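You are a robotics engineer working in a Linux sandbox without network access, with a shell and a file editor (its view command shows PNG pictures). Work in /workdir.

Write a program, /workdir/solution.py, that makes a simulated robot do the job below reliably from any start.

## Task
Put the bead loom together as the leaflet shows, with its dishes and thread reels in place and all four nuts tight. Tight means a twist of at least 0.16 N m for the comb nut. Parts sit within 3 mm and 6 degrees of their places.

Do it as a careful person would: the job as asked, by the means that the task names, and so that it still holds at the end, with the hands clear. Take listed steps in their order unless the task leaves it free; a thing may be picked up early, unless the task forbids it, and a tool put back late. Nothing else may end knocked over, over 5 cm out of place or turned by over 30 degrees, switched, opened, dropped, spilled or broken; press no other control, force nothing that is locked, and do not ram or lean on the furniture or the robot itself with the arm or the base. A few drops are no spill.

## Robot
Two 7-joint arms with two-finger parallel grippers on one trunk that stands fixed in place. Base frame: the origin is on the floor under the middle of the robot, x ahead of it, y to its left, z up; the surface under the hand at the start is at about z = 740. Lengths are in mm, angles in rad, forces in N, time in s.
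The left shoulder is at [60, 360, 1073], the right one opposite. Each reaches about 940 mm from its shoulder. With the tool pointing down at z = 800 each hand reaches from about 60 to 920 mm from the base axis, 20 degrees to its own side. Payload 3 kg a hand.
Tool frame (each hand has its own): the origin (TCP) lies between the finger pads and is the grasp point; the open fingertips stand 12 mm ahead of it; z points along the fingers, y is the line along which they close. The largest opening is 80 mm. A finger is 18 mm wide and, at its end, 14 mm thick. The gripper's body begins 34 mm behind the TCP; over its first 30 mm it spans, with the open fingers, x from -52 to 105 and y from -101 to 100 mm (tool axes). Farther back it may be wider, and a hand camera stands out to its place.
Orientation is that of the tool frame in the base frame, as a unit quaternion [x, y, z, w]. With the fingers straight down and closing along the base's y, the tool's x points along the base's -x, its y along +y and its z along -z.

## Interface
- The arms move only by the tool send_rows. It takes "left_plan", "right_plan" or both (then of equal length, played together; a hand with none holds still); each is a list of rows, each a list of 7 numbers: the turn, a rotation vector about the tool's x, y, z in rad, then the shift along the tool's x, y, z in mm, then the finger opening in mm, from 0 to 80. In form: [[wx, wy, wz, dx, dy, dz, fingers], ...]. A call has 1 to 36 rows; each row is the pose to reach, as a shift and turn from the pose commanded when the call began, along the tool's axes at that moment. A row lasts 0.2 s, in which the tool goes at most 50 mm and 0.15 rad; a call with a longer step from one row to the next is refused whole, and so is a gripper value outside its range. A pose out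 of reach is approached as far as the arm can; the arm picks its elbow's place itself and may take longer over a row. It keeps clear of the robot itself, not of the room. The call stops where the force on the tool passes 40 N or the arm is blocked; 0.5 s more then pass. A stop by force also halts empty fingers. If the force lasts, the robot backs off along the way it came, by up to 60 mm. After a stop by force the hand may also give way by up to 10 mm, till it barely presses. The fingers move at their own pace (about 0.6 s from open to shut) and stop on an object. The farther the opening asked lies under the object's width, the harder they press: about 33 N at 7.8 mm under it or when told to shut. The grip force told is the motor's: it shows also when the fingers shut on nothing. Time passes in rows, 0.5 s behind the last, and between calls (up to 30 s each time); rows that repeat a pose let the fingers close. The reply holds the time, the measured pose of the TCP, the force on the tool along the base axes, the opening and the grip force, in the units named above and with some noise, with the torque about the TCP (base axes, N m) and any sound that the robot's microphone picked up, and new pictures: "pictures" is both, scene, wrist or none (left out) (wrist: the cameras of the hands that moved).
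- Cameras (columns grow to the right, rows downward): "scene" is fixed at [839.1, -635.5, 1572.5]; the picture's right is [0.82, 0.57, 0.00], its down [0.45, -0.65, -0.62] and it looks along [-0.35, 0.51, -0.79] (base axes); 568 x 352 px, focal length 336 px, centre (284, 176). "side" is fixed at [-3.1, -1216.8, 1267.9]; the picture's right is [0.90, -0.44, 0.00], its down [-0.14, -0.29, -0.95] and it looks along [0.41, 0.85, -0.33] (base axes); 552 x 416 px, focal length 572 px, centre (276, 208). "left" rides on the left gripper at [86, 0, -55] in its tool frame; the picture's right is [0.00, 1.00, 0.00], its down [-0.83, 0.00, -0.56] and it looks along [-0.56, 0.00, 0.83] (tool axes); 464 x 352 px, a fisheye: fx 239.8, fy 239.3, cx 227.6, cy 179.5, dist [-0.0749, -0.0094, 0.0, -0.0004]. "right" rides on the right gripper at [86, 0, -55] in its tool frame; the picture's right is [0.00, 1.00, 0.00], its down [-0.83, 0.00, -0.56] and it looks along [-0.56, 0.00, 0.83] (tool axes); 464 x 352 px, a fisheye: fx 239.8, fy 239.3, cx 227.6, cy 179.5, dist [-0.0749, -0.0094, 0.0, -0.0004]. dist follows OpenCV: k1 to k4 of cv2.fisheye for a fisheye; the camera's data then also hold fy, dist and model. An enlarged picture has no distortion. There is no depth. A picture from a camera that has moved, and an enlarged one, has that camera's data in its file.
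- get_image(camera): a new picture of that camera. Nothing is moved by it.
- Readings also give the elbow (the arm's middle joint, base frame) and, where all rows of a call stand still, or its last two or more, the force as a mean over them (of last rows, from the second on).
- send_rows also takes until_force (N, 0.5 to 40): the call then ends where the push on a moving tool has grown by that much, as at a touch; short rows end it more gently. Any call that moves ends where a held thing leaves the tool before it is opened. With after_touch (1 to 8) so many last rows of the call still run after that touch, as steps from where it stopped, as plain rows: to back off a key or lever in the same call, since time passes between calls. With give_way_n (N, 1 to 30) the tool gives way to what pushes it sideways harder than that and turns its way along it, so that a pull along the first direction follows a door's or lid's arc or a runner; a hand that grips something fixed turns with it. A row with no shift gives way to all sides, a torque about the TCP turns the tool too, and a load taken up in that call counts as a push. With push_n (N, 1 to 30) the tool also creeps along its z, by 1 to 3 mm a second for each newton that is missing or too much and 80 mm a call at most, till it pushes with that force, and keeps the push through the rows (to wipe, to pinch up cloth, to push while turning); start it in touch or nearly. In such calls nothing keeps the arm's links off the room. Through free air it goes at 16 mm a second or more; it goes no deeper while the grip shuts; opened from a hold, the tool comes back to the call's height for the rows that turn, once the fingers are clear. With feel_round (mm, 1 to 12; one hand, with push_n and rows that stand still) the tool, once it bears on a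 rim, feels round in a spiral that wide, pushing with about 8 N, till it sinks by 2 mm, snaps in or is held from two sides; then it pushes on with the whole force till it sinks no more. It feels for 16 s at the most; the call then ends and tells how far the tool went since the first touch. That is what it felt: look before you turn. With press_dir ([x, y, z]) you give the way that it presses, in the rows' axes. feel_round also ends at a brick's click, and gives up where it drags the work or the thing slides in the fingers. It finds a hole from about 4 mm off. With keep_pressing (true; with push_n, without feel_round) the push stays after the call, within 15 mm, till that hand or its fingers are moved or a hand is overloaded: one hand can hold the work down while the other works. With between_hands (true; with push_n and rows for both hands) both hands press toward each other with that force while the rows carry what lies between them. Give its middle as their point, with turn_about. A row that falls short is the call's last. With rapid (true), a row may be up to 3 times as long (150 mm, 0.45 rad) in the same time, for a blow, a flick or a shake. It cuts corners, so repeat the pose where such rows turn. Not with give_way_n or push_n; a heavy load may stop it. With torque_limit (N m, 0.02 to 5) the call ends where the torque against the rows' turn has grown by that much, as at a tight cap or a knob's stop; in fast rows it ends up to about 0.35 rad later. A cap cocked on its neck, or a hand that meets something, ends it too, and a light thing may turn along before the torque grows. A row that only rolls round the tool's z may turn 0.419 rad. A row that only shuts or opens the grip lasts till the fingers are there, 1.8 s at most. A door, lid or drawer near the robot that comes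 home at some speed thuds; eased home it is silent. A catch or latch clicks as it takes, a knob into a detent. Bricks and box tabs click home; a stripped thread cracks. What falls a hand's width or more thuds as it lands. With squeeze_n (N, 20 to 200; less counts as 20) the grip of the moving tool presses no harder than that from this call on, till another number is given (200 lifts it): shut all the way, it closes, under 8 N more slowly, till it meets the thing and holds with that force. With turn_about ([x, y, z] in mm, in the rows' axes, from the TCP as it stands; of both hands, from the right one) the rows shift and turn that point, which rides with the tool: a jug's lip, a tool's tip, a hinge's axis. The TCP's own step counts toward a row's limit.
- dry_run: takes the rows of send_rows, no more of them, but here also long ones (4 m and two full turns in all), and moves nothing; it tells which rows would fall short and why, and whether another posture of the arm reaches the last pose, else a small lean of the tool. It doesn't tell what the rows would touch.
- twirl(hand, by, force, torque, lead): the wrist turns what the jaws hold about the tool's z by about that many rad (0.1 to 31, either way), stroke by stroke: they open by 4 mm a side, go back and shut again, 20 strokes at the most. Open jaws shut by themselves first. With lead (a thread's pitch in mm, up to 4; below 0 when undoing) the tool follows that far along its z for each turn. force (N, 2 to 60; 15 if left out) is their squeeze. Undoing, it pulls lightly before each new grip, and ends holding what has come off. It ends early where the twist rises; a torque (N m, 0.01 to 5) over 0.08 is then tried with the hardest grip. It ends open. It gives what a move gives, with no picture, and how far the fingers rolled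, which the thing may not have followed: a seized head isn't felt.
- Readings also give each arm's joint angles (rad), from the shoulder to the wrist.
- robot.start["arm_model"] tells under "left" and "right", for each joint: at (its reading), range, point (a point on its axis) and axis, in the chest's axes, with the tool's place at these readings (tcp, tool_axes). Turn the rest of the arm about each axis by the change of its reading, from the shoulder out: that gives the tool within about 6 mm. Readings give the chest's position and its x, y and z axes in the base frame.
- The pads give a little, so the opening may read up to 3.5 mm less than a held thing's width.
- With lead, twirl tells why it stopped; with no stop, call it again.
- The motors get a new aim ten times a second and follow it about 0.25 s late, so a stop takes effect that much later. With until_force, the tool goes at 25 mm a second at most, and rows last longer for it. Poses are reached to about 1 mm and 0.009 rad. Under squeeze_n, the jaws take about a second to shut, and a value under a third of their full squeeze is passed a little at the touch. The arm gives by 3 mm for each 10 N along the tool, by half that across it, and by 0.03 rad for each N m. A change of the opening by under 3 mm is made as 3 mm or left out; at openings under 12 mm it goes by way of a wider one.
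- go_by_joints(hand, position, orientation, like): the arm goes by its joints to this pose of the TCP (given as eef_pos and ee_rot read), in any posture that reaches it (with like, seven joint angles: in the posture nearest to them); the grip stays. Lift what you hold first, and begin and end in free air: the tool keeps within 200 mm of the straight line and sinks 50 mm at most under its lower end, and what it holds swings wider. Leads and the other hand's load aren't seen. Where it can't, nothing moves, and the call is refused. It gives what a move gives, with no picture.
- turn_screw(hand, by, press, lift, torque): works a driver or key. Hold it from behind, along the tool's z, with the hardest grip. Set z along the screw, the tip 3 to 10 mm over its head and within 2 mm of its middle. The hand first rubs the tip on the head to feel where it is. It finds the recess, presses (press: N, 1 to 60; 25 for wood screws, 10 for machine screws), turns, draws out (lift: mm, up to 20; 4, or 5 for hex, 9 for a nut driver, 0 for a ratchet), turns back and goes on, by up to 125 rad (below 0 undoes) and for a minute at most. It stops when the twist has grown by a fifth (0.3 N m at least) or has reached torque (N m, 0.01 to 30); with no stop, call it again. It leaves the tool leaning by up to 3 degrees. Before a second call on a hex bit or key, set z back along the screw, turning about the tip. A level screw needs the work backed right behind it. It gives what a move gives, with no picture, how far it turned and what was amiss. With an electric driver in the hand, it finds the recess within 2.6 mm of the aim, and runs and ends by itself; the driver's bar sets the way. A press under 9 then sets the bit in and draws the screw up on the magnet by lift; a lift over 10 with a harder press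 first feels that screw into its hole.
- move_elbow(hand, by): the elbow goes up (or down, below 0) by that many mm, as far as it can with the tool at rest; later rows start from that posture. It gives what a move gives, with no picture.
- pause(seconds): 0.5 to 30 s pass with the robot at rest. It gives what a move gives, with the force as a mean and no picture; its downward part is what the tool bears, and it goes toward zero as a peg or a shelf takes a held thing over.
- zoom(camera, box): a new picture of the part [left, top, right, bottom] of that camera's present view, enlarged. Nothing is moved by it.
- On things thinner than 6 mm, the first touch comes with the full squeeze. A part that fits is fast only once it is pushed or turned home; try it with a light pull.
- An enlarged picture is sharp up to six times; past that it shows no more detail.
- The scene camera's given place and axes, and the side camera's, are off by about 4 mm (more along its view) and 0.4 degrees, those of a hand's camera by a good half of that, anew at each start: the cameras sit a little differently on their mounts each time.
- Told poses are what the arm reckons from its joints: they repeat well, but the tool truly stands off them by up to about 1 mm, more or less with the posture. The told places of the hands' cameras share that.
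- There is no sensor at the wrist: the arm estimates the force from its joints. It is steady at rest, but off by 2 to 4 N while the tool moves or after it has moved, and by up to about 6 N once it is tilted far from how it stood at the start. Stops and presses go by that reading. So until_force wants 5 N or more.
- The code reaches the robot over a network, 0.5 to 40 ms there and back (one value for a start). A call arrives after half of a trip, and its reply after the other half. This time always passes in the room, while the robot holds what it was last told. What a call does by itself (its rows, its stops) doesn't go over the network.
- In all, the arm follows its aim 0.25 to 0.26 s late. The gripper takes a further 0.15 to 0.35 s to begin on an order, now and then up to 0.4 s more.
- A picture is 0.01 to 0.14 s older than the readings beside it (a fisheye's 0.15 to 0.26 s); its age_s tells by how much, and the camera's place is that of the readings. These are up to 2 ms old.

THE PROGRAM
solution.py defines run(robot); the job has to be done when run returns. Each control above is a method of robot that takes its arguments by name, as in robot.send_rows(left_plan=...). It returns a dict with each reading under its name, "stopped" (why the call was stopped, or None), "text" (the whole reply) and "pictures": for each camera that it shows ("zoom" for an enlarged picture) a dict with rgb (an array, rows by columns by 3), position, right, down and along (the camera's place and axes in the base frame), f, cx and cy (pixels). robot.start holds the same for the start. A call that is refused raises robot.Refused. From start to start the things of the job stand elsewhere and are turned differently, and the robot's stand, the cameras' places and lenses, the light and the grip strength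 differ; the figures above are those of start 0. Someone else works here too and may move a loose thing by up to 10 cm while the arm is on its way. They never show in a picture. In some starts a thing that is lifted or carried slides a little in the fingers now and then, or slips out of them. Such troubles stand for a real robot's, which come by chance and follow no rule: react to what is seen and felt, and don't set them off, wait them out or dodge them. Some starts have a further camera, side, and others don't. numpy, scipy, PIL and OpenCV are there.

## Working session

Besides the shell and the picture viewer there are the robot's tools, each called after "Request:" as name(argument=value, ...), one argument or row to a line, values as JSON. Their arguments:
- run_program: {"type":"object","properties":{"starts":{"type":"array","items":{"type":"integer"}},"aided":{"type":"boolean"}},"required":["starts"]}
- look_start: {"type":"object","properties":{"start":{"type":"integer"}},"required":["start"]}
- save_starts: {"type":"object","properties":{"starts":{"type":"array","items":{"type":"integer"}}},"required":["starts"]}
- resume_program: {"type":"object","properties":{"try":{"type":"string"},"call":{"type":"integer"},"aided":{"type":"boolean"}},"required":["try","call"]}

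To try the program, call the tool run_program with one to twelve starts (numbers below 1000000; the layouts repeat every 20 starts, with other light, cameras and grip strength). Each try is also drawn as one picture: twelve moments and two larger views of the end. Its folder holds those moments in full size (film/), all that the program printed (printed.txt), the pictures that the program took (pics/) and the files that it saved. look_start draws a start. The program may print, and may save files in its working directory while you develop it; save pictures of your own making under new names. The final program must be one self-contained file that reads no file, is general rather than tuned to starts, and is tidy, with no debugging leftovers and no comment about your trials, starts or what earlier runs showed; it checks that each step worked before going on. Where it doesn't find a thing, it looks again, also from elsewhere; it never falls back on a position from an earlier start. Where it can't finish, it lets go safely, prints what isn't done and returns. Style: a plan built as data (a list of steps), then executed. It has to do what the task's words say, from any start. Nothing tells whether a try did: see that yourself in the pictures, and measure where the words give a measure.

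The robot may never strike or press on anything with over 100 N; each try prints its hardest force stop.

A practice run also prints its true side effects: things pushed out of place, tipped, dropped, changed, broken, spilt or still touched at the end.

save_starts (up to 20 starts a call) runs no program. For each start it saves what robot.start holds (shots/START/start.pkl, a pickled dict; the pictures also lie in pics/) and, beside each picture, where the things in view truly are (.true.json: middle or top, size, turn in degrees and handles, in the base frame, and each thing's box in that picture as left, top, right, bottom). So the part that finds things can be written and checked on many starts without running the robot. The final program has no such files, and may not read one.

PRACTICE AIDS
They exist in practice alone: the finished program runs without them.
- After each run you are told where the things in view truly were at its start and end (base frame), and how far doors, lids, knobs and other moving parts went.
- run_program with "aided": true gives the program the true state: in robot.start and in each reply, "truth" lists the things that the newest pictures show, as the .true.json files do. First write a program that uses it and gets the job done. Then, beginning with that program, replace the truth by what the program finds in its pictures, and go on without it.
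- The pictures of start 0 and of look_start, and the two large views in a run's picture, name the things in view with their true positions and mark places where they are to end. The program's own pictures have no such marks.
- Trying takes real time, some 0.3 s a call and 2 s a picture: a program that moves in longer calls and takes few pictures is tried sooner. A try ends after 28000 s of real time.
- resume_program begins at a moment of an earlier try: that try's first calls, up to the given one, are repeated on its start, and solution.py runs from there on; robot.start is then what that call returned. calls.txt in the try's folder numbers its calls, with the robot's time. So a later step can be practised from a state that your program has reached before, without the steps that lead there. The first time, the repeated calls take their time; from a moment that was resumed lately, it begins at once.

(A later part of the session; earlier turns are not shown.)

```bash
cd /workdir; cat dev/src/60_survey.py dev/src/70_choose.py
```

```text
# ------------------------------------------------------------ looking around

CLEAR_FIT = 0.6  # the share of a part's edges that must be seen to believe in it
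TILES = [(x, y * s) for s in SIDES for x, y in ((-125, 125), (-125, 375), (100, 375), (100, 125))]


def place_tray(room):
    """Find the tray in the fixed cameras' and the hands' pictures."""
    pictures = room.robot.start["pictures"]
    for attempt in range(3):
        frame, match = find_tray([View(picture) for picture in pictures.values()])
        if match > 0.2:
            return frame
        park(room, room.arms[attempt % 2])
        pictures = {name: room.robot.get_image(camera=name)["pictures"][name] for name in pictures}
    raise Setback("the tray is not to be seen")


def sight_tray(room, arm):
    """Find the board from above, where it may be some centimetres from where it was thought to be."""
    for yaw in (0, -arm.side):
        view = go_and_look(room, arm, apply(room.tray, box((-100, 100), (-200, 200), (BOARD_TOP,))), yaw, 0.3, 340)
        frames = [nudged(room.tray, [x, y, 0, 0, 0, a]) for x, y, a in grid(span(40, 20), span(40, 20), span(0.12, 0.015))]
        fit = best(refine(TRAY, frame, [view], room.things(), (8, 8, 5, 0.005, 0.005, 0.05), (5, 4, 3, 2, 1))
                   for frame in search(TRAY, [view], (), frames, grid(span(10, 2), span(10, 2), [0]), 4, 2))
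        if fit.share > CLEAR_FIT:
            return room.move_tray(on_table(fit.frame))
    raise Setback("the board is not where the tray was seen")


def on_table(frame):
    return pose((*frame[:2, 3], TABLE_Z), swing(frame[:3, 2], Z) @ frame[:3, :3])


def calibrate(room, arm):
    """Find how the camera really sits on the hand, from the board seen from all round and from the fingers."""
    patch = apply(room.tray, box((-66, 66), (5 * arm.side, 165 * arm.side), (BOARD_TOP,)))
    views = [go_and_look(room, arm, patch, -yaw * arm.side, slant, 190, 24)
             for yaw, slant in ((0, 0.2), (0, 0.7), (1.57, 0.5), (3, 0.3))]
    fingers = arm.look(apply(arm.tool, box((-14, 14), (-32, 32), (-12, 16))))
    values, spread = np.zeros(12), [3, 3, 3, 0.005, 0.005, 0.005, 8, 8, 1, 0.002, 0.002, 0.03]
    for reaches in ((8, 6, 4), (3, 2, 1.5), (1, 0.6, 0.6)):
        for view in views + [fingers]:
            view.camera = view.tool @ nudged(CAMERA, values[:6])
        sightings = [(view, TRAY, nudged(room.tray, values[6:]), room.things(),
                      lambda v, tool=view.tool: invert(tool @ nudged(CAMERA, v[:6])) @ nudged(room.tray, v[6:]))
                     for view in views]
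        sightings += [(fingers, FINGER, fingers.tool @ at, (), lambda v, at=at: invert(nudged(CAMERA, v[:6])) @ at)
                      for at in finger_frames(fingers.opening) if reaches[0] < 2]
        values, support = adjust(sightings, values, spread, reaches)
    if np.concatenate(support).mean() < CLEAR_FIT:
        raise Setback(f"the {arm.name} camera's pictures of the board do not agree")
    arm.mount = nudged(CAMERA, values[:6])
    room.move_tray(on_table(nudged(room.tray, values[6:])))


def find_leaflet(room, views):
    """The leaflet's pose from pictures that show its lower edge, or None."""
    def fitted(frames):
        return best(refine(LEAFLET, frame, views, (), (10, 10, 1, 0.005, 0.005, 0.05), (5, 3, 2, 1)) for frame in frames)

    frames = [room.table @ pose((x, y, 0), turn(Z * a)) for x, y, a in grid(140 + span(40, 20), span(80, 20), span(0.24, 0.03))]
    rough = fitted(search(LEAFLET, views, (), frames, grid(span(10, 2.5), span(10, 2.5), [0]), 6, 2.5))
    fit = fitted(shifted(rough.frame, by) for by in grid(span(8, 8), span(9, 9), [0]))
    return on_table(fit.frame) if fit.share > 0.45 else None


def likeliest_spot(room, views, ruled_out, cell=4):
    """Where the views show the most edges, of all headings, that no known thing accounts for; or None."""
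    full, bare = room.relief(), Relief([(TRAY, room.tray)])
    bins = [room.table[i, 3] + span(reach, cell) for i, reach in enumerate((320, 600))]
    disc = cv2.getStructuringElement(cv2.MORPH_ELLIPSE, (11, 11)).astype(np.float32)
    heights, heat = TABLE_Z + np.arange(270, -3, -2), 0
    for view in views:
        rays, heading = view.sharp_edges()
        path = view.eye + rays[:, None] * (view.eye[2] - heights)[:, None]
        hits = path[np.arange(len(rays)), np.argmax(path[..., 2] <= full.under(path, 4), axis=1)]
        odd = (full.under(hits, 4) < bare.under(hits, -8) + 2) & (apply(invert(room.table), hits)[:, 0] > TABLE_FRONT + 3)
        for place, reach in ruled_out:
            odd &= norm(hits[:, :2] - place[:2], axis=1) > reach
        lengths = odd * norm(hits - view.eye, axis=1) / view.focal
        sums = (np.histogram2d(*(hits - 10 * rays)[:, :2].T, bins, weights=lengths * w)[0] for w in (1, heading.real, heading.imag))
        total, cosine, sine = (cv2.GaussianBlur(cv2.filter2D(s, -1, disc), (0, 0), 2) for s in sums)
        heat = np.maximum(heat, total - np.hypot(cosine, sine))
    i, j = np.unravel_index(heat.argmax(), heat.shape)
    return np.array([bins[0][i] + cell / 2, bins[1][j] + cell / 2, TABLE_Z]) if heat[i, j] > 12 else None


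def inspect(room, kinds, spot):
    """Look at the spot closely.  Returns the part of one of these kinds that lies there, or None."""
    reach = 20 + max(1.3 * kind.shape.radius for kind in kinds)
    bare = Relief([(TRAY, room.tray)])
    spot = np.r_[spot[:2], bare.under(spot) + 12]
    floors = bare.under(spot, -24), min(bare.under(spot, 24), TABLE_Z + BOARD_TOP)
    for arm in room.arms_for(spot):
        try:
            views = [go_and_look(room, arm, around(spot, reach), 0, slant, 100 + reach) for slant in (0.15, 0.8)]
            kind, fit = identify(kinds, views, room.things(near=spot), spot, floors)
            if 0.5 < fit.share < 0.72:
                spot = fit.frame[:3, 3]
                views.append(go_and_look(room, arm, around(spot, reach - 15), -1.57 * arm.side, 0.7, 100 + reach))
                kind, fit = identify(kinds, views, room.things(near=spot), spot, floors)
            return Part(kind, fit.frame) if fit.share > CLEAR_FIT else None
        except Setback:
            continue
    return None


def look_down(room, places, yaw):
    """A picture from high above each of these places, where an arm gets there."""
    views = []
    for place in places:
        for arm in room.arms_for(place):
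            try:
                views.append(go_and_look(room, arm, place + box((-130, 130), (-130, 130), (0,)), yaw * arm.side, 0.25, 340))
                break
            except Setback:
                continue
    return views


def look_for(room, kinds, near=None):
    """Find a part of each of these kinds: at `near`, round about it, then all over the table from two sides."""
    wanted, tiles = list(kinds), [apply(room.table, (x, y, 0)) for x, y in TILES]

    def try_spot(spot):
        part = inspect(room, wanted, spot)
        if part:
            room.parts.append(part)
            wanted.remove(part.kind)
        return part

    rounds = [(tiles, 0), (tiles, -1.57)]
    if near is not None and not try_spot(near):
        rounds.insert(0, ([np.r_[near[:2], TABLE_Z]], 0))
    for places, yaw in rounds:
        if not wanted:
            break
        views = look_down(room, places, yaw)
        if room.leaflet is None:
            room.leaflet = find_leaflet(room, views)
        ruled_out = [(apply(room.tray, (RECESS_X, PIN_Y * s, 0)), 30) for s in SIDES]
        while wanted and len(ruled_out) < 8:
            spot = likeliest_spot(room, views, ruled_out)
            if spot is None:
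                break
            if not try_spot(spot):
                ruled_out.append((spot, 25))

# ---------------------------------------------------------- choosing a grasp

HOVER = 50  # how far above a grasp the hand stops for a last look
PLAYS = (12, 8, 5)  # how much wider than a part the fingers open, by the room there is


def effort(room, relief, tools, width):
    """What each tool pose costs for leaning and for lack of room; infinite where the open hand does not fit."""
    lean, roll = np.arccos(np.clip(-tools[..., 2, 2], -1, 1)), np.abs(tools[..., 2, 1])
    cost = np.where((lean < 1) & (roll < 0.25), lean ** 2 + 4 * roll, np.inf)
    for margin, play, penalty in ((2, PLAYS[-1], np.inf), (4, PLAYS[1], 0.6), (8, PLAYS[0], 0.3), (14, PLAYS[0], 0.15)):
        left = np.isfinite(cost)
        spare = relief.spare(tools[left], width + play, margin)
        cost[left] += np.where(spare < 0, penalty, np.clip(0.1 - 0.05 * spare, 0, 1))
    for failed in room.failed:
        cost += 0.7 * alike(tools, failed)
    return cost


def opening_at(relief, tool, width):
    """How far the fingers can open round a part of this width."""
    return width + next((play for play in PLAYS if relief.spare(tool[None], width + play, 4)[0] > 0), PLAYS[-1])


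def alike(tools, tool):
    """Which of the tool poses are much the same as this one."""
    turned_alike = (tools[..., :3, :3] * tool[:3, :3]).sum((-1, -2)) > 1 + 2 * np.cos(0.2)
    return turned_alike & (norm(tools[..., :3, 3] - tool[:3, 3], axis=-1) < 25)


def options(room, relief, frames, grips, width):
    """Tool poses for each grip (rows) on a part at each of `frames` (columns), and what they cost."""
    tools = frames[None] @ grips[:, None]
    return tools, effort(room, relief, tools, width)


def seat_options(room, kind, seat, relief, grips, width):
    return options(room, relief, room.tray @ seat @ kind.twins, grips, width)


def rest_options(room, kind, rest, relief, grips, width):
    """The options for setting a part down on the mat so that it comes to lie with its axis `rest` upwards."""
    closing, corners, frames, prices = grips[0, :3, 1], kind.shape.corners, [], []
    heights = corners @ rest - (corners @ rest).min()
    foot = np.ptp(corners[heights < 1] @ np.cross(closing, rest)) / 2
    steady = min(rad(25), 0.6 * np.arctan2(foot, heights.max() / 2))
    spots = free_spots(room, relief, kind)
    for tip in np.linspace(-steady, steady, 7) if abs(closing @ rest) < 0.2 else ():
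        axes = swing(rest, Z) @ turn(closing * tip)
        for (spot, price), spin in itertools.product(spots, SPINS[::2]):
            frames.append(pose(spot - Z * (corners @ axes[2]).min(), spin[:3, :3] @ axes))
            prices.append(price + 8 * tip ** 2)
    tools, cost = options(room, relief, np.reshape(frames, (-1, 4, 4)), grips, width)
    return tools, cost + prices


def free_spots(room, relief, kind, count=3):
    """Level, empty places on the mat, the most central and roomy first, each with its cost."""
    spots = apply(room.tray, grid(np.arange(-170, 0, 10), span(330, 10), [MAT]))
    reach = 2 * int(kind.shape.radius / 2) + 16
    cost = norm(spots - apply(room.tray, (-135, 0, MAT)), axis=1) / 400
    cost += sum(0.2 * (relief.under(spots, reach + more) > spots[:, 2] + 3) for more in (10, 30))
    cost[relief.under(spots, reach) - relief.under(spots, -reach) > 3] = np.inf
    chosen = []
    while len(chosen) < count and np.isfinite(cost.min()):
        chosen.append((spots[cost.argmin()], cost.min()))
        cost[norm(spots - chosen[-1][0], axis=1) < 60] = np.inf
    return chosen


def cheapest(arm, relief, price, ends, width):
    """The grip that costs least over all `ends` (each from options) and that the arm can get to at each.

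    Returns the cost, the grip's number and the column chosen at each end; or None.
    """
    costs = [cost + arm.strain(tools) for tools, cost in ends]
    for _ in range(40):
        total = price + sum(cost.min(1, initial=np.inf) for cost in costs)
        if np.isinf(total.min(initial=np.inf)):
            break
        row = total.argmin()
        columns = [cost[row].argmin() for cost in costs]
        start, joints = arm.aim, arm.joints
        for (tools, _), cost, column in zip(ends, costs, columns):
            way = route(arm, relief, start, joints, tools[row, column], width + PLAYS[0], None)
            if not way:
                cost[alike(tools, tools[row, column])] = np.inf
                break
            start, joints = tools[row, column], way[1]
        else:
            return total[row], row, columns
    return None


@dataclass
class Grasp:
    """A way to take a part: by which arm, which twin of the part's pose, and the tool's pose in that frame."""

    cost: float
    arm: Arm
    part: Part
    twin: np.ndarray
    grip: np.ndarray
    width: float


def choose_grasp(room, parts, goal_options):
    """The best grasp of any of the parts that also serves at a goal; goal_options gives the options there."""
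    found = []
    for part in parts:
        kind, relief = part.kind, room.relief(without=part)
        for grips in kind.grips:
            tools, cost = options(room, relief, part.frame @ kind.twins, grips.frames, grips.width)
            rows = np.isfinite(cost).any(1)
            if not rows.any():
                continue
            ends = [(tools[rows], cost[rows]), goal_options(relief, grips.frames[rows], grips.width)]
            for arm in room.arms:
                choice = cheapest(arm, relief, grips.costs[rows], ends, grips.width)
                if choice:
                    total, row, (column, end) = choice
                    total += norm(ends[1][0][row, end, :3, 3] - part.frame[:3, 3]) / 500
                    found.append(Grasp(total, arm, part, kind.twins[column], grips.frames[rows][row], grips.width))
    return min(found, key=lambda grasp: grasp.cost, default=None)


def choose_goal(arm, relief, goal_options, grip, width):
    """The best tool pose among the goal's options for a part that is held by this grip, and its cost; or None."""
    tools, cost = goal_options(relief, grip[None], width)
    choice = cheapest(arm, relief, np.zeros(1), [(tools, cost)], width)
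    return choice and (tools[0, choice[2][0]], choice[0])
```

```bash
cd /workdir; cat dev/src/75_handle.py dev/src/80_plan.py
```

```text
# ------------------------------------------------------------------ handling

PITCH, TWIST = 0.8, 0.24  # the studs' thread, and the twist in N m that a nut is turned to


class Lost(Setback):
    """A part is not where it was thought to be."""

    def __init__(self, kind, place):
        super().__init__(f"the {kind.name} has to be looked for")
        self.kind, self.place = kind, place


def lose(room, part):
    room.parts.remove(part)
    return Lost(part.kind, part.frame[:3, 3])


def refit(room, part, views):
    """Measure the part anew in views of the place where it should be."""
    shape, others = part.kind.shape, room.things(part, part.frame[:3, 3])
    level = max(part.kind.rests @ part.frame[2, :3]) > np.cos(0.01)
    tilt = 0.002 if level else 0.03
    fit = refine(shape, part.frame, views, others, (2, 2, 1.5, tilt, tilt, 0.03))
    latest = refine(shape, fit.frame, views[-1:], others, (0.3, 0.3, 0.3, 0.002, 0.002, 0.002), (0.6,))
    if min(fit.share, latest.share + 0.1) < CLEAR_FIT:
        raise lose(room, part)
    part.frame = fit.frame


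def take(room, grasp):
    """Look at the part once more, grip it and lift it."""
    arm, part = grasp.arm, grasp.part
    goal = part.frame @ grasp.twin @ grasp.grip
    opening = opening_at(room.relief(without=part), goal, grasp.width)
    points = apply(part.frame, part.kind.shape.corners * (1 + 7 / part.kind.shape.radius))
    views = [go_and_look(room, arm, points, arm.heading(goal)[1], 0.12, 130 + part.kind.shape.radius, opening)]
    if not travel(room, arm, shifted(goal, Z * HOVER), room.relief(), opening):
        room.failed.append(goal)
        raise Setback(f"the {arm.name} hand does not get over the {part.kind.name}")
    refit(room, part, views + [arm.look(points)])
    goal = part.frame @ grasp.twin @ grasp.grip
    arm.move(shifted(goal, Z * (HOVER - 5)))
    if not arm.feel(goal, 9, 5):
        arm.trim(goal)
        arm.set_grip(0)
    if abs(arm.opening - grasp.width + 1) > 3:
        room.failed.append(goal)
        arm.set_grip(opening)
        raise lose(room, part)
    held = invert(arm.tool) @ part.frame @ grasp.twin
    held = pose(axes=swing(held[:3, :3] @ grasp.grip[:3, 1], Y)) @ held
    held[1, 3] -= apply(held, grasp.grip[:3, 3])[1]
    room.parts.remove(part)
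    arm.load = Load(part.kind, held, grasp.width, part.frame @ grasp.twin)
    arm.move(shifted(arm.aim, Z * 24), 6)


def measure_load(arm):
    """See how the part lies in the fingers; it may have slid or turned between them."""
    load, shape = arm.load, arm.load.kind.shape
    view = arm.look(apply(arm.tool @ load.frame, shape.corners * (1 + 8 / shape.radius)))
    if not arm.holds():
        raise Setback(f"the {load.kind.name} is no longer in the fingers")
    view.blockers, axes = arm.hand(), arm.tool[:3, :3]
    fit = refine(shape, arm.tool @ load.frame, [view], (), (0.4, 0.3, 0.4, 0.004, 0.006, 0.004), (1.5, 1, 0.6), axes)
    frames = [arm.tool @ pose(axes=turn(Y * a)) @ load.frame for a in span(0.7, 0.05)]
    shifts = grid(span(10, 1), [0], span(10, 1)) @ axes.T
    slid = best(refine(shape, frame, [view], (), (3, 0.3, 3, 0.01, 0.1, 0.01), axes=axes)
                for frame in search(shape, [view], (), frames, shifts))
    if slid.evidence > fit.evidence + 0.6:
        fit = slid
    load.frame = invert(arm.tool) @ fit.frame
    return fit.share > 0.45


def measure_tray(room, arm, seat):
    """Measure the board, with what is already built on it, round about a seat."""
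    place = apply(room.tray, seat[:3, 3])
    view = arm.look(np.vstack([around(place, 45), around(np.r_[place[:2], TABLE_Z + BOARD_TOP], 55)]))
    riders = [(part.kind.shape, invert(room.tray) @ part.frame) for part in room.parts
              if part.seated and norm(part.frame[:3, 3] - place) < 130]
    fit = refine(TRAY, on_table(room.tray), [view], room.things(near=place), (3, 3, 1, 0.002, 0.002, 0.015),
                 (4, 2.5, 1.5, 1, 0.6), riders=riders)
    if fit.share < 0.5:
        sight_tray(room, arm)
        raise Setback("the board had to be found anew")
    room.move_tray(fit.frame)


def slide_in(arm, goal, entry):
    """Lower the load until the tool is at `goal`, feeling for the way in.  Returns whether it got there."""
    def home():
        return arm.holds() and arm.tool[2, 3] - goal[2, 3] < min(3, entry / 2)

    mouth = shifted(goal, Z * (entry + 4))
    arm.move(mouth, 10)
    arm.trim(mouth)
    for force in (6, 12):
        arm.feel(shifted(arm.aim, Z * (goal[2, 3] - 3 - arm.aim[2, 3])), force)
        if home() or not arm.holds():
            return home()
    arm.send([arm.aim] * 3, push_n=10, feel_round=3, press_dir=[*map(float, -arm.aim[2, :3])])
    arm.aim = arm.tool
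    return home()


def let_go(room, arm):
    """Open the fingers and draw the hand up.  Returns the part as it was left."""
    part = Part(arm.load.kind, arm.tool @ arm.load.frame)
    arm.set_grip(opening_at(room.relief(), arm.tool, arm.load.width))
    arm.load = None
    room.parts.append(part)
    arm.move(shifted(arm.aim, Z * HOVER), 10)
    return part


def bring(room, arm, goal_options, height, before_lowering=lambda: None):
    """Carry the load to `height` over its best goal, until it is seen to lie in the fingers as planned.

    Returns the tool's pose at the goal, or None if the load can't be put there as it is held.
    """
    for _ in range(3):
        relief, planned = room.relief(), arm.load.frame
        choice = choose_goal(arm, relief, goal_options, invert(planned), arm.load.width)
        if not choice:
            return None
        if not travel(room, arm, shifted(choice[0], Z * height), relief):
            room.failed.append(choice[0])
            continue
        if not measure_load(arm):
            return None
        goal = choice[0] @ planned @ invert(arm.load.frame)
        if norm(goal[:3, 3] - choice[0][:3, 3]) < 2.5 and alike(goal, choice[0]):
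            return goal
    return None


def set_down(room, arm):
    """Put the load down on the mat, as near to upright as its hold allows, or else back where it came from."""
    load = arm.load
    for rest in load.kind.rests:
        choice = choose_goal(arm, room.relief(), partial(rest_options, room, load.kind, rest), invert(load.frame), load.width)
        if choice and travel(room, arm, shifted(choice[0], Z * 25), room.relief()):
            goal = choice[0]
            break
    else:
        goal = load.origin @ invert(load.frame)
        if not travel(room, arm, shifted(goal, Z * 25), room.relief()):
            raise Setback(f"there is no place for the {load.kind.name}")
    arm.feel(shifted(goal, -6 * Z), 6, 2)
    if not arm.holds():
        raise Setback(f"the {load.kind.name} is no longer in the fingers")
    return let_go(room, arm)


def at_seat(room, part, seat):
    """Whether the part lies in this seat, well within the limits of 3 mm and 6 degrees."""
    seats = room.tray @ seat @ part.kind.twins
    turns = np.array([turn_vector(invert(frame) @ part.frame) for frame in seats])
    tilts = norm(turns[:, :2] if part.kind.round else turns, axis=1)[norm(turns, axis=1) < 0.5]
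    return norm(seats[0, :3, 3] - part.frame[:3, 3]) < 2.4 and tilts.min(initial=1) < rad(4.5)


def confirm(room, arm, part, seat):
    """Check by sight that the part has stayed in its seat."""
    shape = part.kind.shape
    view = arm.look(apply(part.frame, shape.corners * (1 + 8 / shape.radius)))
    fit = refine(shape, room.tray @ seat, [view], room.things(part, part.frame[:3, 3]), (1.5, 1.5, 1.5, 0.02, 0.02, 0.03))
    part.frame = fit.frame
    if fit.share < 0.5 or not at_seat(room, part, seat):
        raise lose(room, part)


def twirl(arm, by):
    """Turn the nut between the fingers down its stud.  Returns whether the twist rose to TWIST."""
    reply = arm.read(arm.robot.twirl(hand=arm.name, by=by, force=20, torque=TWIST, lead=PITCH))
    arm.aim, arm.grip = arm.tool, arm.opening
    return "rose to the torque" in (reply["stopped"] or "")

# ----------------------------------------------------------------- the steps
# A step's action makes one attempt and returns whether the step is done.

def find_loom(room, step):
    """Find the tray, measure both hand cameras against it and note what its racks hold."""
    if room.tray is None:
        room.table = room.tray = place_tray(room)
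        room.parts = [Part(kind, room.tray @ place) for kind, place in RACKED]
    sight_tray(room, room.arms_for(room.tray[:3, 3])[0])
    for arm in sorted(room.arms, key=lambda arm: arm.parked):
        calibrate(room, arm)
    room.table = room.tray
    return True


def find_parts(room, step):
    look_for(room, missing(room))
    return not missing(room)


def missing(room):
    """The kinds of part that the plan needs and that are neither known on the table nor in a hand."""
    known = [thing.kind for thing in room.parts + [arm.load for arm in room.arms if arm.load]]
    return list((Counter(step.kind for step in PLAN if step.action is fit_part) - Counter(known)).elements())


def pick_up(room, parts, seat=None):
    """Take one of the parts so that it can be seated or, failing that, set down in a better position."""
    kind = parts[0].kind
    goals = [] if seat is None else [partial(seat_options, room, kind, seat)]
    for goal_options in goals + [partial(rest_options, room, kind, rest) for rest in kind.rests]:
        grasp = choose_grasp(room, parts, goal_options)
        if grasp:
            take(room, grasp)
            return grasp.arm
    raise lose(room, parts[0])


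def free_nuts(room, step):
    """Move any nut that the built-up loom would box in out onto the open mat."""
    def tightness(nut, things):
        relief, grips = Relief(room.bounds() + things), nut.kind.grips[0]
        return (options(room, relief, nut.frame @ SPINS, grips.frames, grips.width)[1].min(1) + grips.costs).min()

    for arm in room.arms:
        if arm.load:
            raise lose(room, set_down(room, arm))
    nuts = [part for part in room.parts if part.kind is step.kind]
    built = [(later.kind.shape, room.tray @ later.seat) for later in PLAN if later.action is fit_part]
    for nut in nuts:
        others = [(NUT, other.frame) for other in nuts if other is not nut]
        if tightness(nut, room.fixtures() + built + others) > max(1.3, tightness(nut, room.things(without=nut)) + 0.3):
            raise lose(room, set_down(room, pick_up(room, [nut])))
    return True


def fit_part(room, step):
    """Get a part of the step's kind into the step's seat."""
    kind, arm = step.kind, next((arm for arm in room.arms if arm.load), None)
    if arm is None:
        loose = [part for part in room.parts if part.kind is kind and not part.seated]
        for part in loose:
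            if at_seat(room, part, step.seat):
                part.frame, part.seated = room.tray @ step.seat, True
                return True
        if not loose:
            look_for(room, missing(room))
            return False
        arm = pick_up(room, loose, step.seat)
    tray = room.tray
    goal = arm.load.jams < 2 and bring(room, arm, partial(seat_options, room, kind, step.seat), kind.entry + 22)
    if goal is None or goal is False:
        raise lose(room, set_down(room, arm))
    measure_tray(room, arm, step.seat)
    if not slide_in(arm, room.tray @ invert(tray) @ goal, kind.entry):
        arm.load.jams += 1
        raise Setback(f"the {kind.name} did not go in")
    part = let_go(room, arm)
    confirm(room, arm, part, step.seat)
    part.frame, part.seated = room.tray @ step.seat, True
    return True


def tighten(room, step):
    """Turn the nut that stands on the step's stud down until it is tight."""
    nut = min((part for part in room.parts if part.kind is step.kind),
              key=lambda part: norm(part.frame[:3, 3] - apply(room.tray, step.seat[:3, 3])))
    relief, grip, width = room.relief(without=nut), pose(15 * Z, DOWN), step.kind.grips[0].width
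    choices = [(arm, choose_goal(arm, relief, partial(seat_options, room, step.kind, step.seat), grip, width))
               for arm in sorted(room.arms, key=lambda arm: arm.parked)]
    arm = next((arm for arm, choice in choices if choice
                and travel(room, arm, shifted(choice[0], Z * 35), room.relief(), width + PLAYS[0])), None)
    if arm is None:
        raise Setback("no hand gets to the nut")
    measure_tray(room, arm, step.seat)
    place = apply(room.tray @ step.seat, grip[:3, 3])
    if arm.feel(pose(place, arm.aim[:3, :3]), 9, 5):
        raise Setback("the fingers met something on their way to the nut")
    for _ in range(5):
        goal = pose(place, turn(Z * arm.heading(arm.tool)[1]) @ DOWN)
        arm.move(goal)
        arm.trim(goal)
        if twirl(arm, 25):
            break
    else:
        raise Setback("the nut does not get tight")
    arm.move(shifted(arm.aim, Z * HOVER), 10)
    confirm(room, arm, nut, step.seat)
    nut.frame = room.tray @ step.seat
    return True


def clear_hands(room, step=None):
    for arm in room.arms:
        if arm.load:
            set_down(room, arm)
        if not arm.parked:
            park(room, arm)
    return True


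# ------------------------------------------------------------------ the plan

@dataclass
class Step:
    title: str
    action: Callable
    kind: Kind = None
    seat: np.ndarray = None  # the part's pose in the tray's frame
    attempts: int = 12


def cheek_at(x, y, z):
    """A cheek's pose with its slot towards the nearer end of the board."""
    return pose((x, y, z), np.diag([-np.sign(y), -np.sign(y), 1.0]))


ENDS = (("left", 1), ("right", -1))
CORNERS = [(f"{row} {end}", x, s) for end, s in ENDS for row, x in (("far", MORTISE_X), ("near", -MORTISE_X))]
CROSSWISE = turn(Y * np.pi / 2)
STUDS_Y, COMB_Z = MORTISE_Y - STUD_Y, BOARD_TOP + CHEEK_TOP + 6
NUT_Z = COMB_Z + 13

RACKED = [entry for _, s in ENDS for entry in
          [(LOOM_CHEEK, cheek_at(RACK_X, y * s, RACK_TOP)) for y in RACK_YS]
          + [(WARP_ROLLER, pose((CRADLE_X, ROLLER_Y * s, 32), CROSSWISE)), (WARP_COMB, pose((CRADLE_X, COMB_Y * s, 25)))]]

PLAN = [
    Step("find the board", find_loom, attempts=3),
    Step("find the loose parts", find_parts, attempts=2),
    *[Step(f"{end} dish", fit_part, BEAD_DISH, pose((RECESS_X, PIN_Y * s, RECESS_FLOOR + 11))) for end, s in ENDS],
    Step("yellow reel on the left pin", fit_part, YELLOW_REEL, pose((PIN_X, PIN_Y, BOARD_TOP + 16.2))),
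    Step("green reel on the right pin", fit_part, GREEN_REEL, pose((PIN_X, -PIN_Y, BOARD_TOP + 16.2))),
    Step("nuts out of the loom's way", free_nuts, COMB_NUT),
    *[Step(f"{corner} cheek", fit_part, LOOM_CHEEK, cheek_at(x, MORTISE_Y * s, BOARD_TOP)) for corner, x, s in CORNERS],
    *[Step(f"{end} roller", fit_part, WARP_ROLLER, pose((0, (MORTISE_Y - SLOT_Y) * s, BOARD_TOP + SLOT_FLOOR + 4), CROSSWISE))
      for end, s in ENDS],
    *[Step(f"{end} comb", fit_part, WARP_COMB, pose((0, STUDS_Y * s, COMB_Z))) for end, s in ENDS],
    *[step for corner, x, s in CORNERS for step in (
        Step(f"{corner} nut on its stud", fit_part, COMB_NUT, pose((x, STUDS_Y * s, NUT_Z + 5))),
        Step(f"{corner} nut tight", tighten, COMB_NUT, pose((x, STUDS_Y * s, NUT_Z)), attempts=3))],
    Step("hands clear", clear_hands, attempts=3),
]


def recover(room, setback):
    """After a setback: notice a part that has left the fingers, and find a lost part again."""
    for arm in room.arms:
        if arm.load:
            arm.wait(1.5)
            if not arm.holds():
                setback, arm.load = Lost(arm.load.kind, apply(arm.tool, arm.load.frame[:3, 3])), None
    if isinstance(setback, Lost):
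        look_for(room, [setback.kind], setback.place)


def carry_out(room, step):
    setback = None
    for _ in range(step.attempts):
        try:
            if setback:
                setback, pending = None, setback
                recover(room, pending)
            if step.action(room, step):
                return True
        except (Setback, room.robot.Refused) as trouble:
            print(f"{step.title}: {trouble}")
            setback = trouble
    return False


def run(robot):
    room = Room(robot)
    for number, step in enumerate(PLAN):
        if not carry_out(room, step):
            if room.tray is not None:
                carry_out(room, PLAN[-1])
            print("Not done: " + "; ".join(rest.title for rest in PLAN[number:]))
            return
    print("The loom is put together.")
```

```bash
cd /workdir; cat dev/src/30_vision.py dev/src/35_find.py
```

```text
# -------------------------------------------------------------------- vision

def camera_pose(picture):
    axes = np.array([picture["right"], picture["down"], picture["along"]], float).T
    return pose(picture["position"], Rotation.from_matrix(axes).as_matrix())


class View:
    """A picture, its camera's pose, and the (shape, pose) pairs that stand in its way."""

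    def __init__(self, picture, camera=None, blockers=()):
        self.rgb, self.blockers = picture["rgb"], list(blockers)
        self.camera = camera_pose(picture) if camera is None else camera
        self.focal, self.centre = picture["f"], np.array([picture["cx"], picture["cy"]]) - 0.5
        self.fisheye = picture["dist"] if picture.get("model") == "fisheye" else None
        self.size = np.array(self.rgb.shape[1::-1])
        self.blurred = {}

    @property
    def eye(self):
        return self.camera[:3, 3]

    def pixels(self, local):
        if self.fisheye is None:
            return self.centre + self.focal * local[..., :2] / np.maximum(local[..., 2:], 1)
        off_axis = np.arctan2(norm(local[..., :2], axis=-1, keepdims=True), local[..., 2:])
        bent = off_axis * np.polyval([*self.fisheye[::-1], 1], np.minimum(off_axis, 1.3) ** 2)
        return self.centre + self.focal * bent * unit(local[..., :2])

    def project(self, points):
        return self.pixels(apply(invert(self.camera), points))

    def inside(self, pixels):
        return ((pixels > 3) & (pixels < self.size - 4)).all(-1)

    def blocked(self, points, others=()):
        hidden = np.zeros(len(points), bool)
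        for shape, frame in [*self.blockers, *others]:
            back = invert(frame)
            hidden |= shape.hides(apply(back, points), apply(back, self.eye))
        return hidden

    def smooth(self, level):
        """The picture blurred by 0.8 * 2 ** level pixels, on a scale that shade changes little."""
        if level not in self.blurred:
            blurred = cv2.GaussianBlur(self.rgb.astype(np.float32), (0, 0), 0.8 * 2 ** level)
            self.blurred[level] = 100 * np.log(blurred + 40)
        return self.blurred[level]

    def colours(self, points, image=None):
        pixels = self.project(points).astype(np.float32)
        return cv2.remap(self.rgb if image is None else image, pixels[..., 0], pixels[..., 1], cv2.INTER_LINEAR)

    def outline(self, shape, frame, others=()):
        """The shape's edges that this view shows when the shape is at `frame`."""
        points, tangents = shape.outline(apply(invert(frame), self.eye))
        world = apply(frame, points)
        seen = self.inside(self.project(world))
        seen[seen] = ~self.blocked(world[seen], others)
        return points[seen], tangents[seen]

    def find_edges(self, local, tangents, reach):
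        """Look across each expected edge (camera frame), up to `reach` mm, for the true one.

        Returns its pixels, its normals, the pixels per mm and how clear each edge is (0 to 1).
        """
        pixels = self.pixels(local)
        along = unit(self.pixels(local + 0.1 * tangents) - pixels)
        across = along[:, ::-1] * [-1, 1]
        scale = self.focal / local[:, 2]
        step = max(0.5, reach * scale.mean() / 14)
        level = int(np.clip(np.log2(step) + 0.7, 0, 3))
        offsets = np.arange(-16, 17) * step
        profile = 0
        for sideways in np.array([-2, -1, 0, 1, 2]) * 2 ** level:
            at = (pixels[:, None] + across[:, None] * offsets[:, None] + along[:, None] * sideways).astype(np.float32)
            profile += cv2.remap(self.smooth(level), at[..., 0], at[..., 1], cv2.INTER_LINEAR,
                                 borderMode=cv2.BORDER_REPLICATE) / 5
        slope = norm(profile[:, 2:] - profile[:, :-2], axis=2) * 2 ** level / (2 * step)
        peaks = slope[:, 1:-1] * (slope[:, 1:-1] >= np.maximum(slope[:, 2:], slope[:, :-2]))
        nearness = np.exp(-0.5 * (offsets[2:-2] / (0.6 * max(reach * scale.mean(), 2.5))) ** 2)
        chosen = np.argmax(np.sqrt(np.minimum(peaks, 25)) * nearness, axis=1)
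        before, top, after = (slope[np.arange(len(chosen)), chosen + i] for i in range(3))
        between = (after - before) / np.maximum(4 * top - 2 * (before + after), 1e-6)
        offset = offsets[chosen + 2] + step * np.clip(between, -0.5, 0.5)
        clarity = np.clip((peaks[np.arange(len(chosen)), chosen] - 1.2) / 2.8, 0, 1)
        return pixels + across * offset[:, None], across, scale, clarity

    def sharp_edges(self):
        """For each pixel on a sharp edge: its ray, scaled to fall by 1, and its doubled heading as a complex number."""
        gx, gy = (cv2.Sobel(self.smooth(0), cv2.CV_32F, i, 1 - i, scale=1.25) for i in (1, 0))
        v, u = np.nonzero(cv2.Canny(gx.astype(np.int16), gy.astype(np.int16), 40, 80, L2gradient=True))
        rays = np.c_[(np.c_[u, v] - self.centre) / self.focal, np.ones(len(u))] @ self.camera[:3, :3].T
        heading = ((gx[v, u] + 1j * gy[v, u]) ** 2).sum(1)
        return rays / np.maximum(-rays[:, 2:], 0.1), heading / (np.abs(heading) + 1e-6)

    def edge_maps(self, scale, cell):
        """For each of 8 directions, how clear an edge of it lies near each cell of `cell` mm."""
        level = int(np.clip(np.log2(cell * scale / 2.5) + 0.5, 0, 3))
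        gx, gy = (cv2.Sobel(self.smooth(level), cv2.CV_32F, i, 1 - i, scale=2 ** level / 8) for i in (1, 0))
        xx, yy, xy = (gx * gx).sum(2), (gy * gy).sum(2), (gx * gy).sum(2)
        clarity = np.clip((np.sqrt(xx + yy) - 1.2) / 6, 0, 1) ** 0.7
        heading = 0.5 * np.arctan2(2 * xy, xx - yy)
        wide = cv2.getStructuringElement(cv2.MORPH_ELLIPSE, (2 * int(0.7 * cell * scale) + 1,) * 2)
        maps = []
        for a in np.arange(8) * np.pi / 8:
            response = cv2.dilate((clarity * np.cos(heading - a) ** 12).astype(np.float32), wide)
            maps.append(cv2.GaussianBlur(response, (0, 0), 0.5 * cell * scale))
        return np.array(maps)


def adjust(sightings, values, spread, reaches):
    """Least-squares fit of parameters to the edges in pictures.

    A sighting is (view, shape, frame, others, placing); placing(parameters) is the shape's pose in the
    camera's frame, and frame is roughly its pose in the room, for telling what is hidden.  `spread`
    says how far each parameter is likely to be from zero.  Returns the parameters and, for each
    sighting, how well each of its edge points is borne out (0 to 1).
    """
    values, trust = np.array(values, float), 1 / np.asarray(spread, float) ** 2
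    outlines = [view.outline(shape, frame, others) for view, shape, frame, others, _ in sightings]
    used = [(s[0], s[4], *o) for s, o in zip(sightings, outlines) if len(o[0])]
    if not used:
        return values, [np.empty(0) for _ in sightings]

    def find(reach):
        frames = [placing(values) for _, placing, _, _ in used]
        return [view.find_edges(apply(frame, points), tangents @ frame[:3, :3].T, reach)
                for (view, _, points, tangents), frame in zip(used, frames)]

    def misses(trial, found):
        return np.concatenate([((view.pixels(apply(placing(trial), points)) - at) * across).sum(1) / scale
                               for (view, placing, points, _), (at, across, scale, _) in zip(used, found)])

    for reach in reaches:
        found = find(reach)
        grain = np.maximum(0.2, 0.7 / np.concatenate([f[2] for f in found]))
        clarity = np.concatenate([f[3] for f in found])
        miss = misses(values, found)
        slopes = np.stack([(misses(values + 1e-4 * e, found) - miss) / 1e-4 for e in np.eye(len(values))], axis=1)
        change = np.zeros(len(values))
        for width in (0.8, 0.5, 0.3, 0.3):
            weight = clarity / (1 + ((miss + slopes @ change) / np.maximum(width * reach, grain)) ** 2) ** 2
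            weight = weight / (2 * np.maximum(grain, 0.15 * reach)) ** 2
            change = -np.linalg.solve(slopes.T @ (slopes * weight[:, None]) + np.diag(trust),
                                      slopes.T @ (weight * miss) + trust * values)
        values += change
    found = find(0.8)
    grain = np.maximum(0.35, 0.9 / np.concatenate([f[2] for f in found]))
    support = np.concatenate([f[3] for f in found]) * np.exp(-0.5 * (misses(values, found) / grain) ** 2)
    return values, np.split(support, np.cumsum([len(o[0]) for o in outlines])[:-1])


@dataclass
class Fit:
    frame: np.ndarray
    support: np.ndarray

    @property
    def share(self):
        """The share of the expected edges that is really there."""
        return self.support.sum() / (len(self.support) + 6)

    @property
    def evidence(self):
        return (self.support - 0.4).sum() / np.sqrt(len(self.support) + 20)


def refine(shape, frame, views, others=(), spread=(5, 5, 5, 0.2, 0.2, 0.2), reaches=(2.5, 1.5, 1, 0.6),
           axes=np.eye(3), riders=()):
    """Fit the shape's pose to the views.

    `spread` is the likely error along and about `axes`; `riders` are (shape, pose in its frame) pairs
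    of things that are fixed to it.
    """
    def moved(change):
        return nudged(frame, np.r_[axes @ change[:3], axes @ change[3:]])

    change = np.zeros(6)
    for some in filter(None, (reaches[:-2], reaches[-2:])):
        sightings = [(view, piece, moved(change) @ at, others, lambda c, back=invert(view.camera), at=at: back @ moved(c) @ at)
                     for view in views for piece, at in [(shape, np.eye(4)), *riders]]
        change, support = adjust(sightings, change, spread, some)
    return Fit(moved(change), np.concatenate(support))


def best(fits):
    return max(fits, key=lambda fit: fit.evidence)


def search(shape, views, others, frames, shifts, keep=5, cell=1.2):
    """The most promising poses among `frames`, each moved by each of `shifts`."""
    middle = np.mean([frame[:3, 3] for frame in frames], axis=0)
    setups = []
    for view in views:
        maps = view.edge_maps(view.focal / apply(invert(view.camera), middle)[2], cell)
        moves = (view.project(middle + shifts) - view.project(middle)).round().astype(int)
        pad = np.abs(moves).max() + 1
        maps = np.pad(maps, ((0, 0), (pad, pad), (pad, pad)), constant_values=0.3)
        setups.append((view, maps, pad, moves[:, 1] * maps.shape[2] + moves[:, 0]))
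    ranked = []
    for frame in frames:
        total, count = np.zeros(len(shifts)), 20
        for view, maps, pad, moves in setups:
            points, tangents = view.outline(shape, frame, others)
            pixels = view.project(apply(frame, points))
            along = view.project(apply(frame, points + 0.1 * tangents)) - pixels
            heading = (np.arctan2(along[:, 0], -along[:, 1]) * 8 / np.pi).round().astype(int) % 8
            u, v = (pixels.round().astype(int) + pad).T
            cells = (heading * maps.shape[1] + v) * maps.shape[2] + u
            total += maps.ravel()[cells[:, None] + moves].sum(0) - 0.35 * len(cells)
            count += len(cells)
        ranked.append((total.max() / np.sqrt(count), shifted(frame, shifts[total.argmax()])))
    ranked.sort(key=lambda entry: -entry[0])
    return [frame for _, frame in ranked[:keep]]

def tints(rgb):
    """Masks of the colours that matter here, for an array of pixels."""
    r, g, b = np.moveaxis(rgb.astype(np.float32) + 6, -1, 0)
    return {"blue": (b > 1.3 * r) & (b > 1.05 * g),
            "wood": (r > 1.22 * b) & (r > 1.05 * g) & (r < 1.5 * g) & (b > 0.55 * g),
            "yellow": (g > 1.8 * b) & (r > 0.95 * g) & (r < 1.55 * g),
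            "green": (g > 1.35 * r) & (g > 1.2 * b)}


def find_tray(views, cell=4.0):
    """The tray's pose to about a centimetre, from its blue mat and wooden board, and how well they match."""
    xs, ys = np.arange(-100, 1300, cell), np.arange(-900, 900, cell)
    shown = {}
    for tint, height in (("blue", MAT), ("wood", BOARD_TOP)):
        points = grid(xs, ys, [TABLE_Z + height]).reshape(len(xs), len(ys), 3)
        seen = sum(view.inside(view.project(points)) for view in views)
        shown[tint] = (sum(tints(view.colours(points))[tint] for view in views) / np.maximum(seen, 1)).astype(np.float32)
    reach = span(460, cell)
    found = (-np.inf, None)
    for yaw in span(0.6, 0.02):
        x, y, _ = (grid(reach, reach, [0]) @ turn(Z * yaw)).T.reshape(3, len(reach), len(reach))
        off_mat = np.maximum(np.abs(x - np.mean(TRAY_X)) - np.ptp(TRAY_X) / 2, np.abs(y) - TRAY_Y[1])
        off_board = np.maximum(np.abs(x) - 62, np.abs(y) - 160)
        regions = {"blue": ((off_mat < 0) & (off_board > 0), (off_mat > 0) & (off_mat < 40) | (off_board < 0)),
                   "wood": (off_board < 0, (off_board > 0) & (off_board < 20))}
        match = sum(cv2.matchTemplate(shown[tint], (on / on.sum() - off / off.sum()).astype(np.float32), cv2.TM_CCORR)
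                    for tint, (on, off) in regions.items()) / 2
        i, j = np.unravel_index(match.argmax(), match.shape)
        if match[i, j] > found[0]:
            found = match[i, j], pose((xs[i] + reach[-1], ys[j] + reach[-1], TABLE_Z), turn(Z * yaw))
    return found[::-1]



def squared(kind, frame):
    """The same pose with a round part's y axis level, or along the base's y if it stands upright."""
    if not kind.round:
        return frame
    y = unit(np.cross(Z, frame[:3, 2]) + 0.005 * Y)
    x = unit(np.cross(y, frame[:3, 2]))
    return pose(frame[:3, 3], np.c_[x, np.cross(frame[:3, 2], x), frame[:3, 2]])


def levelled(kind, fit, views, others):
    """The fit with the part lying squarely on one of its rests, if the pictures agree with that."""
    frame = squared(kind, fit.frame)
    up = max(kind.rests @ frame[:3, :3].T, key=lambda axis: axis[2])
    if angle(up, Z) < rad(12):
        frame = pose(frame[:3, 3], swing(up, Z) @ frame[:3, :3])
        level = refine(kind.shape, frame, views, others, (2, 2, 2, 0.001, 0.001, 0.05), (1.5, 1, 0.6))
        if level.evidence > fit.evidence - 0.4:
            fit = level
    return Fit(squared(kind, fit.frame), fit.support)


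def fit_near(kind, views, others, spot, floors):
    """The best pose of such a part, however it lies, near the spot and on ground between the two `floors`."""
    shape, cell = kind.shape, max(2.4, kind.shape.radius / 15)
    frames = [pose((*spot[:2], floors[0] - (shape.corners @ axes[2]).min()), axes) for axes in kind.attitudes]
    rough = grid(span(9 * cell, cell), span(9 * cell, cell), np.arange(0, floors[1] - floors[0] + 4.1, 4))
    fits = [refine(shape, frame, views, others, reaches=(2 * cell, 3, 2, 1.5, 1, 0.6))
            for frame in search(shape, views, others, frames, rough, 4, cell)]
    frames = [pose(best(fits).frame[:3, 3], axes) for axes in kind.attitudes]
    fine = grid(span(2 * cell, cell / 2), span(2 * cell, cell / 2), span(4, 2))
    fits += [refine(shape, frame, views, others) for frame in search(shape, views, others, frames, fine, 4, cell / 2)]
    return levelled(kind, best(fits), views, others)


def thread_tint(frame, views):
    """The colour of the thread on the reel at `frame`."""
    wound = apply(frame, np.vstack([ring(13.1, z) for z in span(10, 2)]))
    shown = [tints(view.colours(wound[None])[0][~view.blocked(wound, [(REEL, frame)])]) for view in views]
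    return max(("yellow", "green"), key=lambda tint: sum(masks[tint].sum() for masks in shown))


def identify(kinds, views, others, spot, floors):
    """The kind of part that the views show near the spot and its fit, or None."""
    fits = {shape: fit_near(kind, views, others, spot, floors) for shape, kind in {k.shape: k for k in kinds}.items()}
    fit = best(fits.values())
    for kind in kinds:
        if fits[kind.shape] is fit and (not kind.tint or kind.tint == thread_tint(fit.frame, views)):
            return kind, fit
    return None, Fit(fit.frame, np.empty(0))
```

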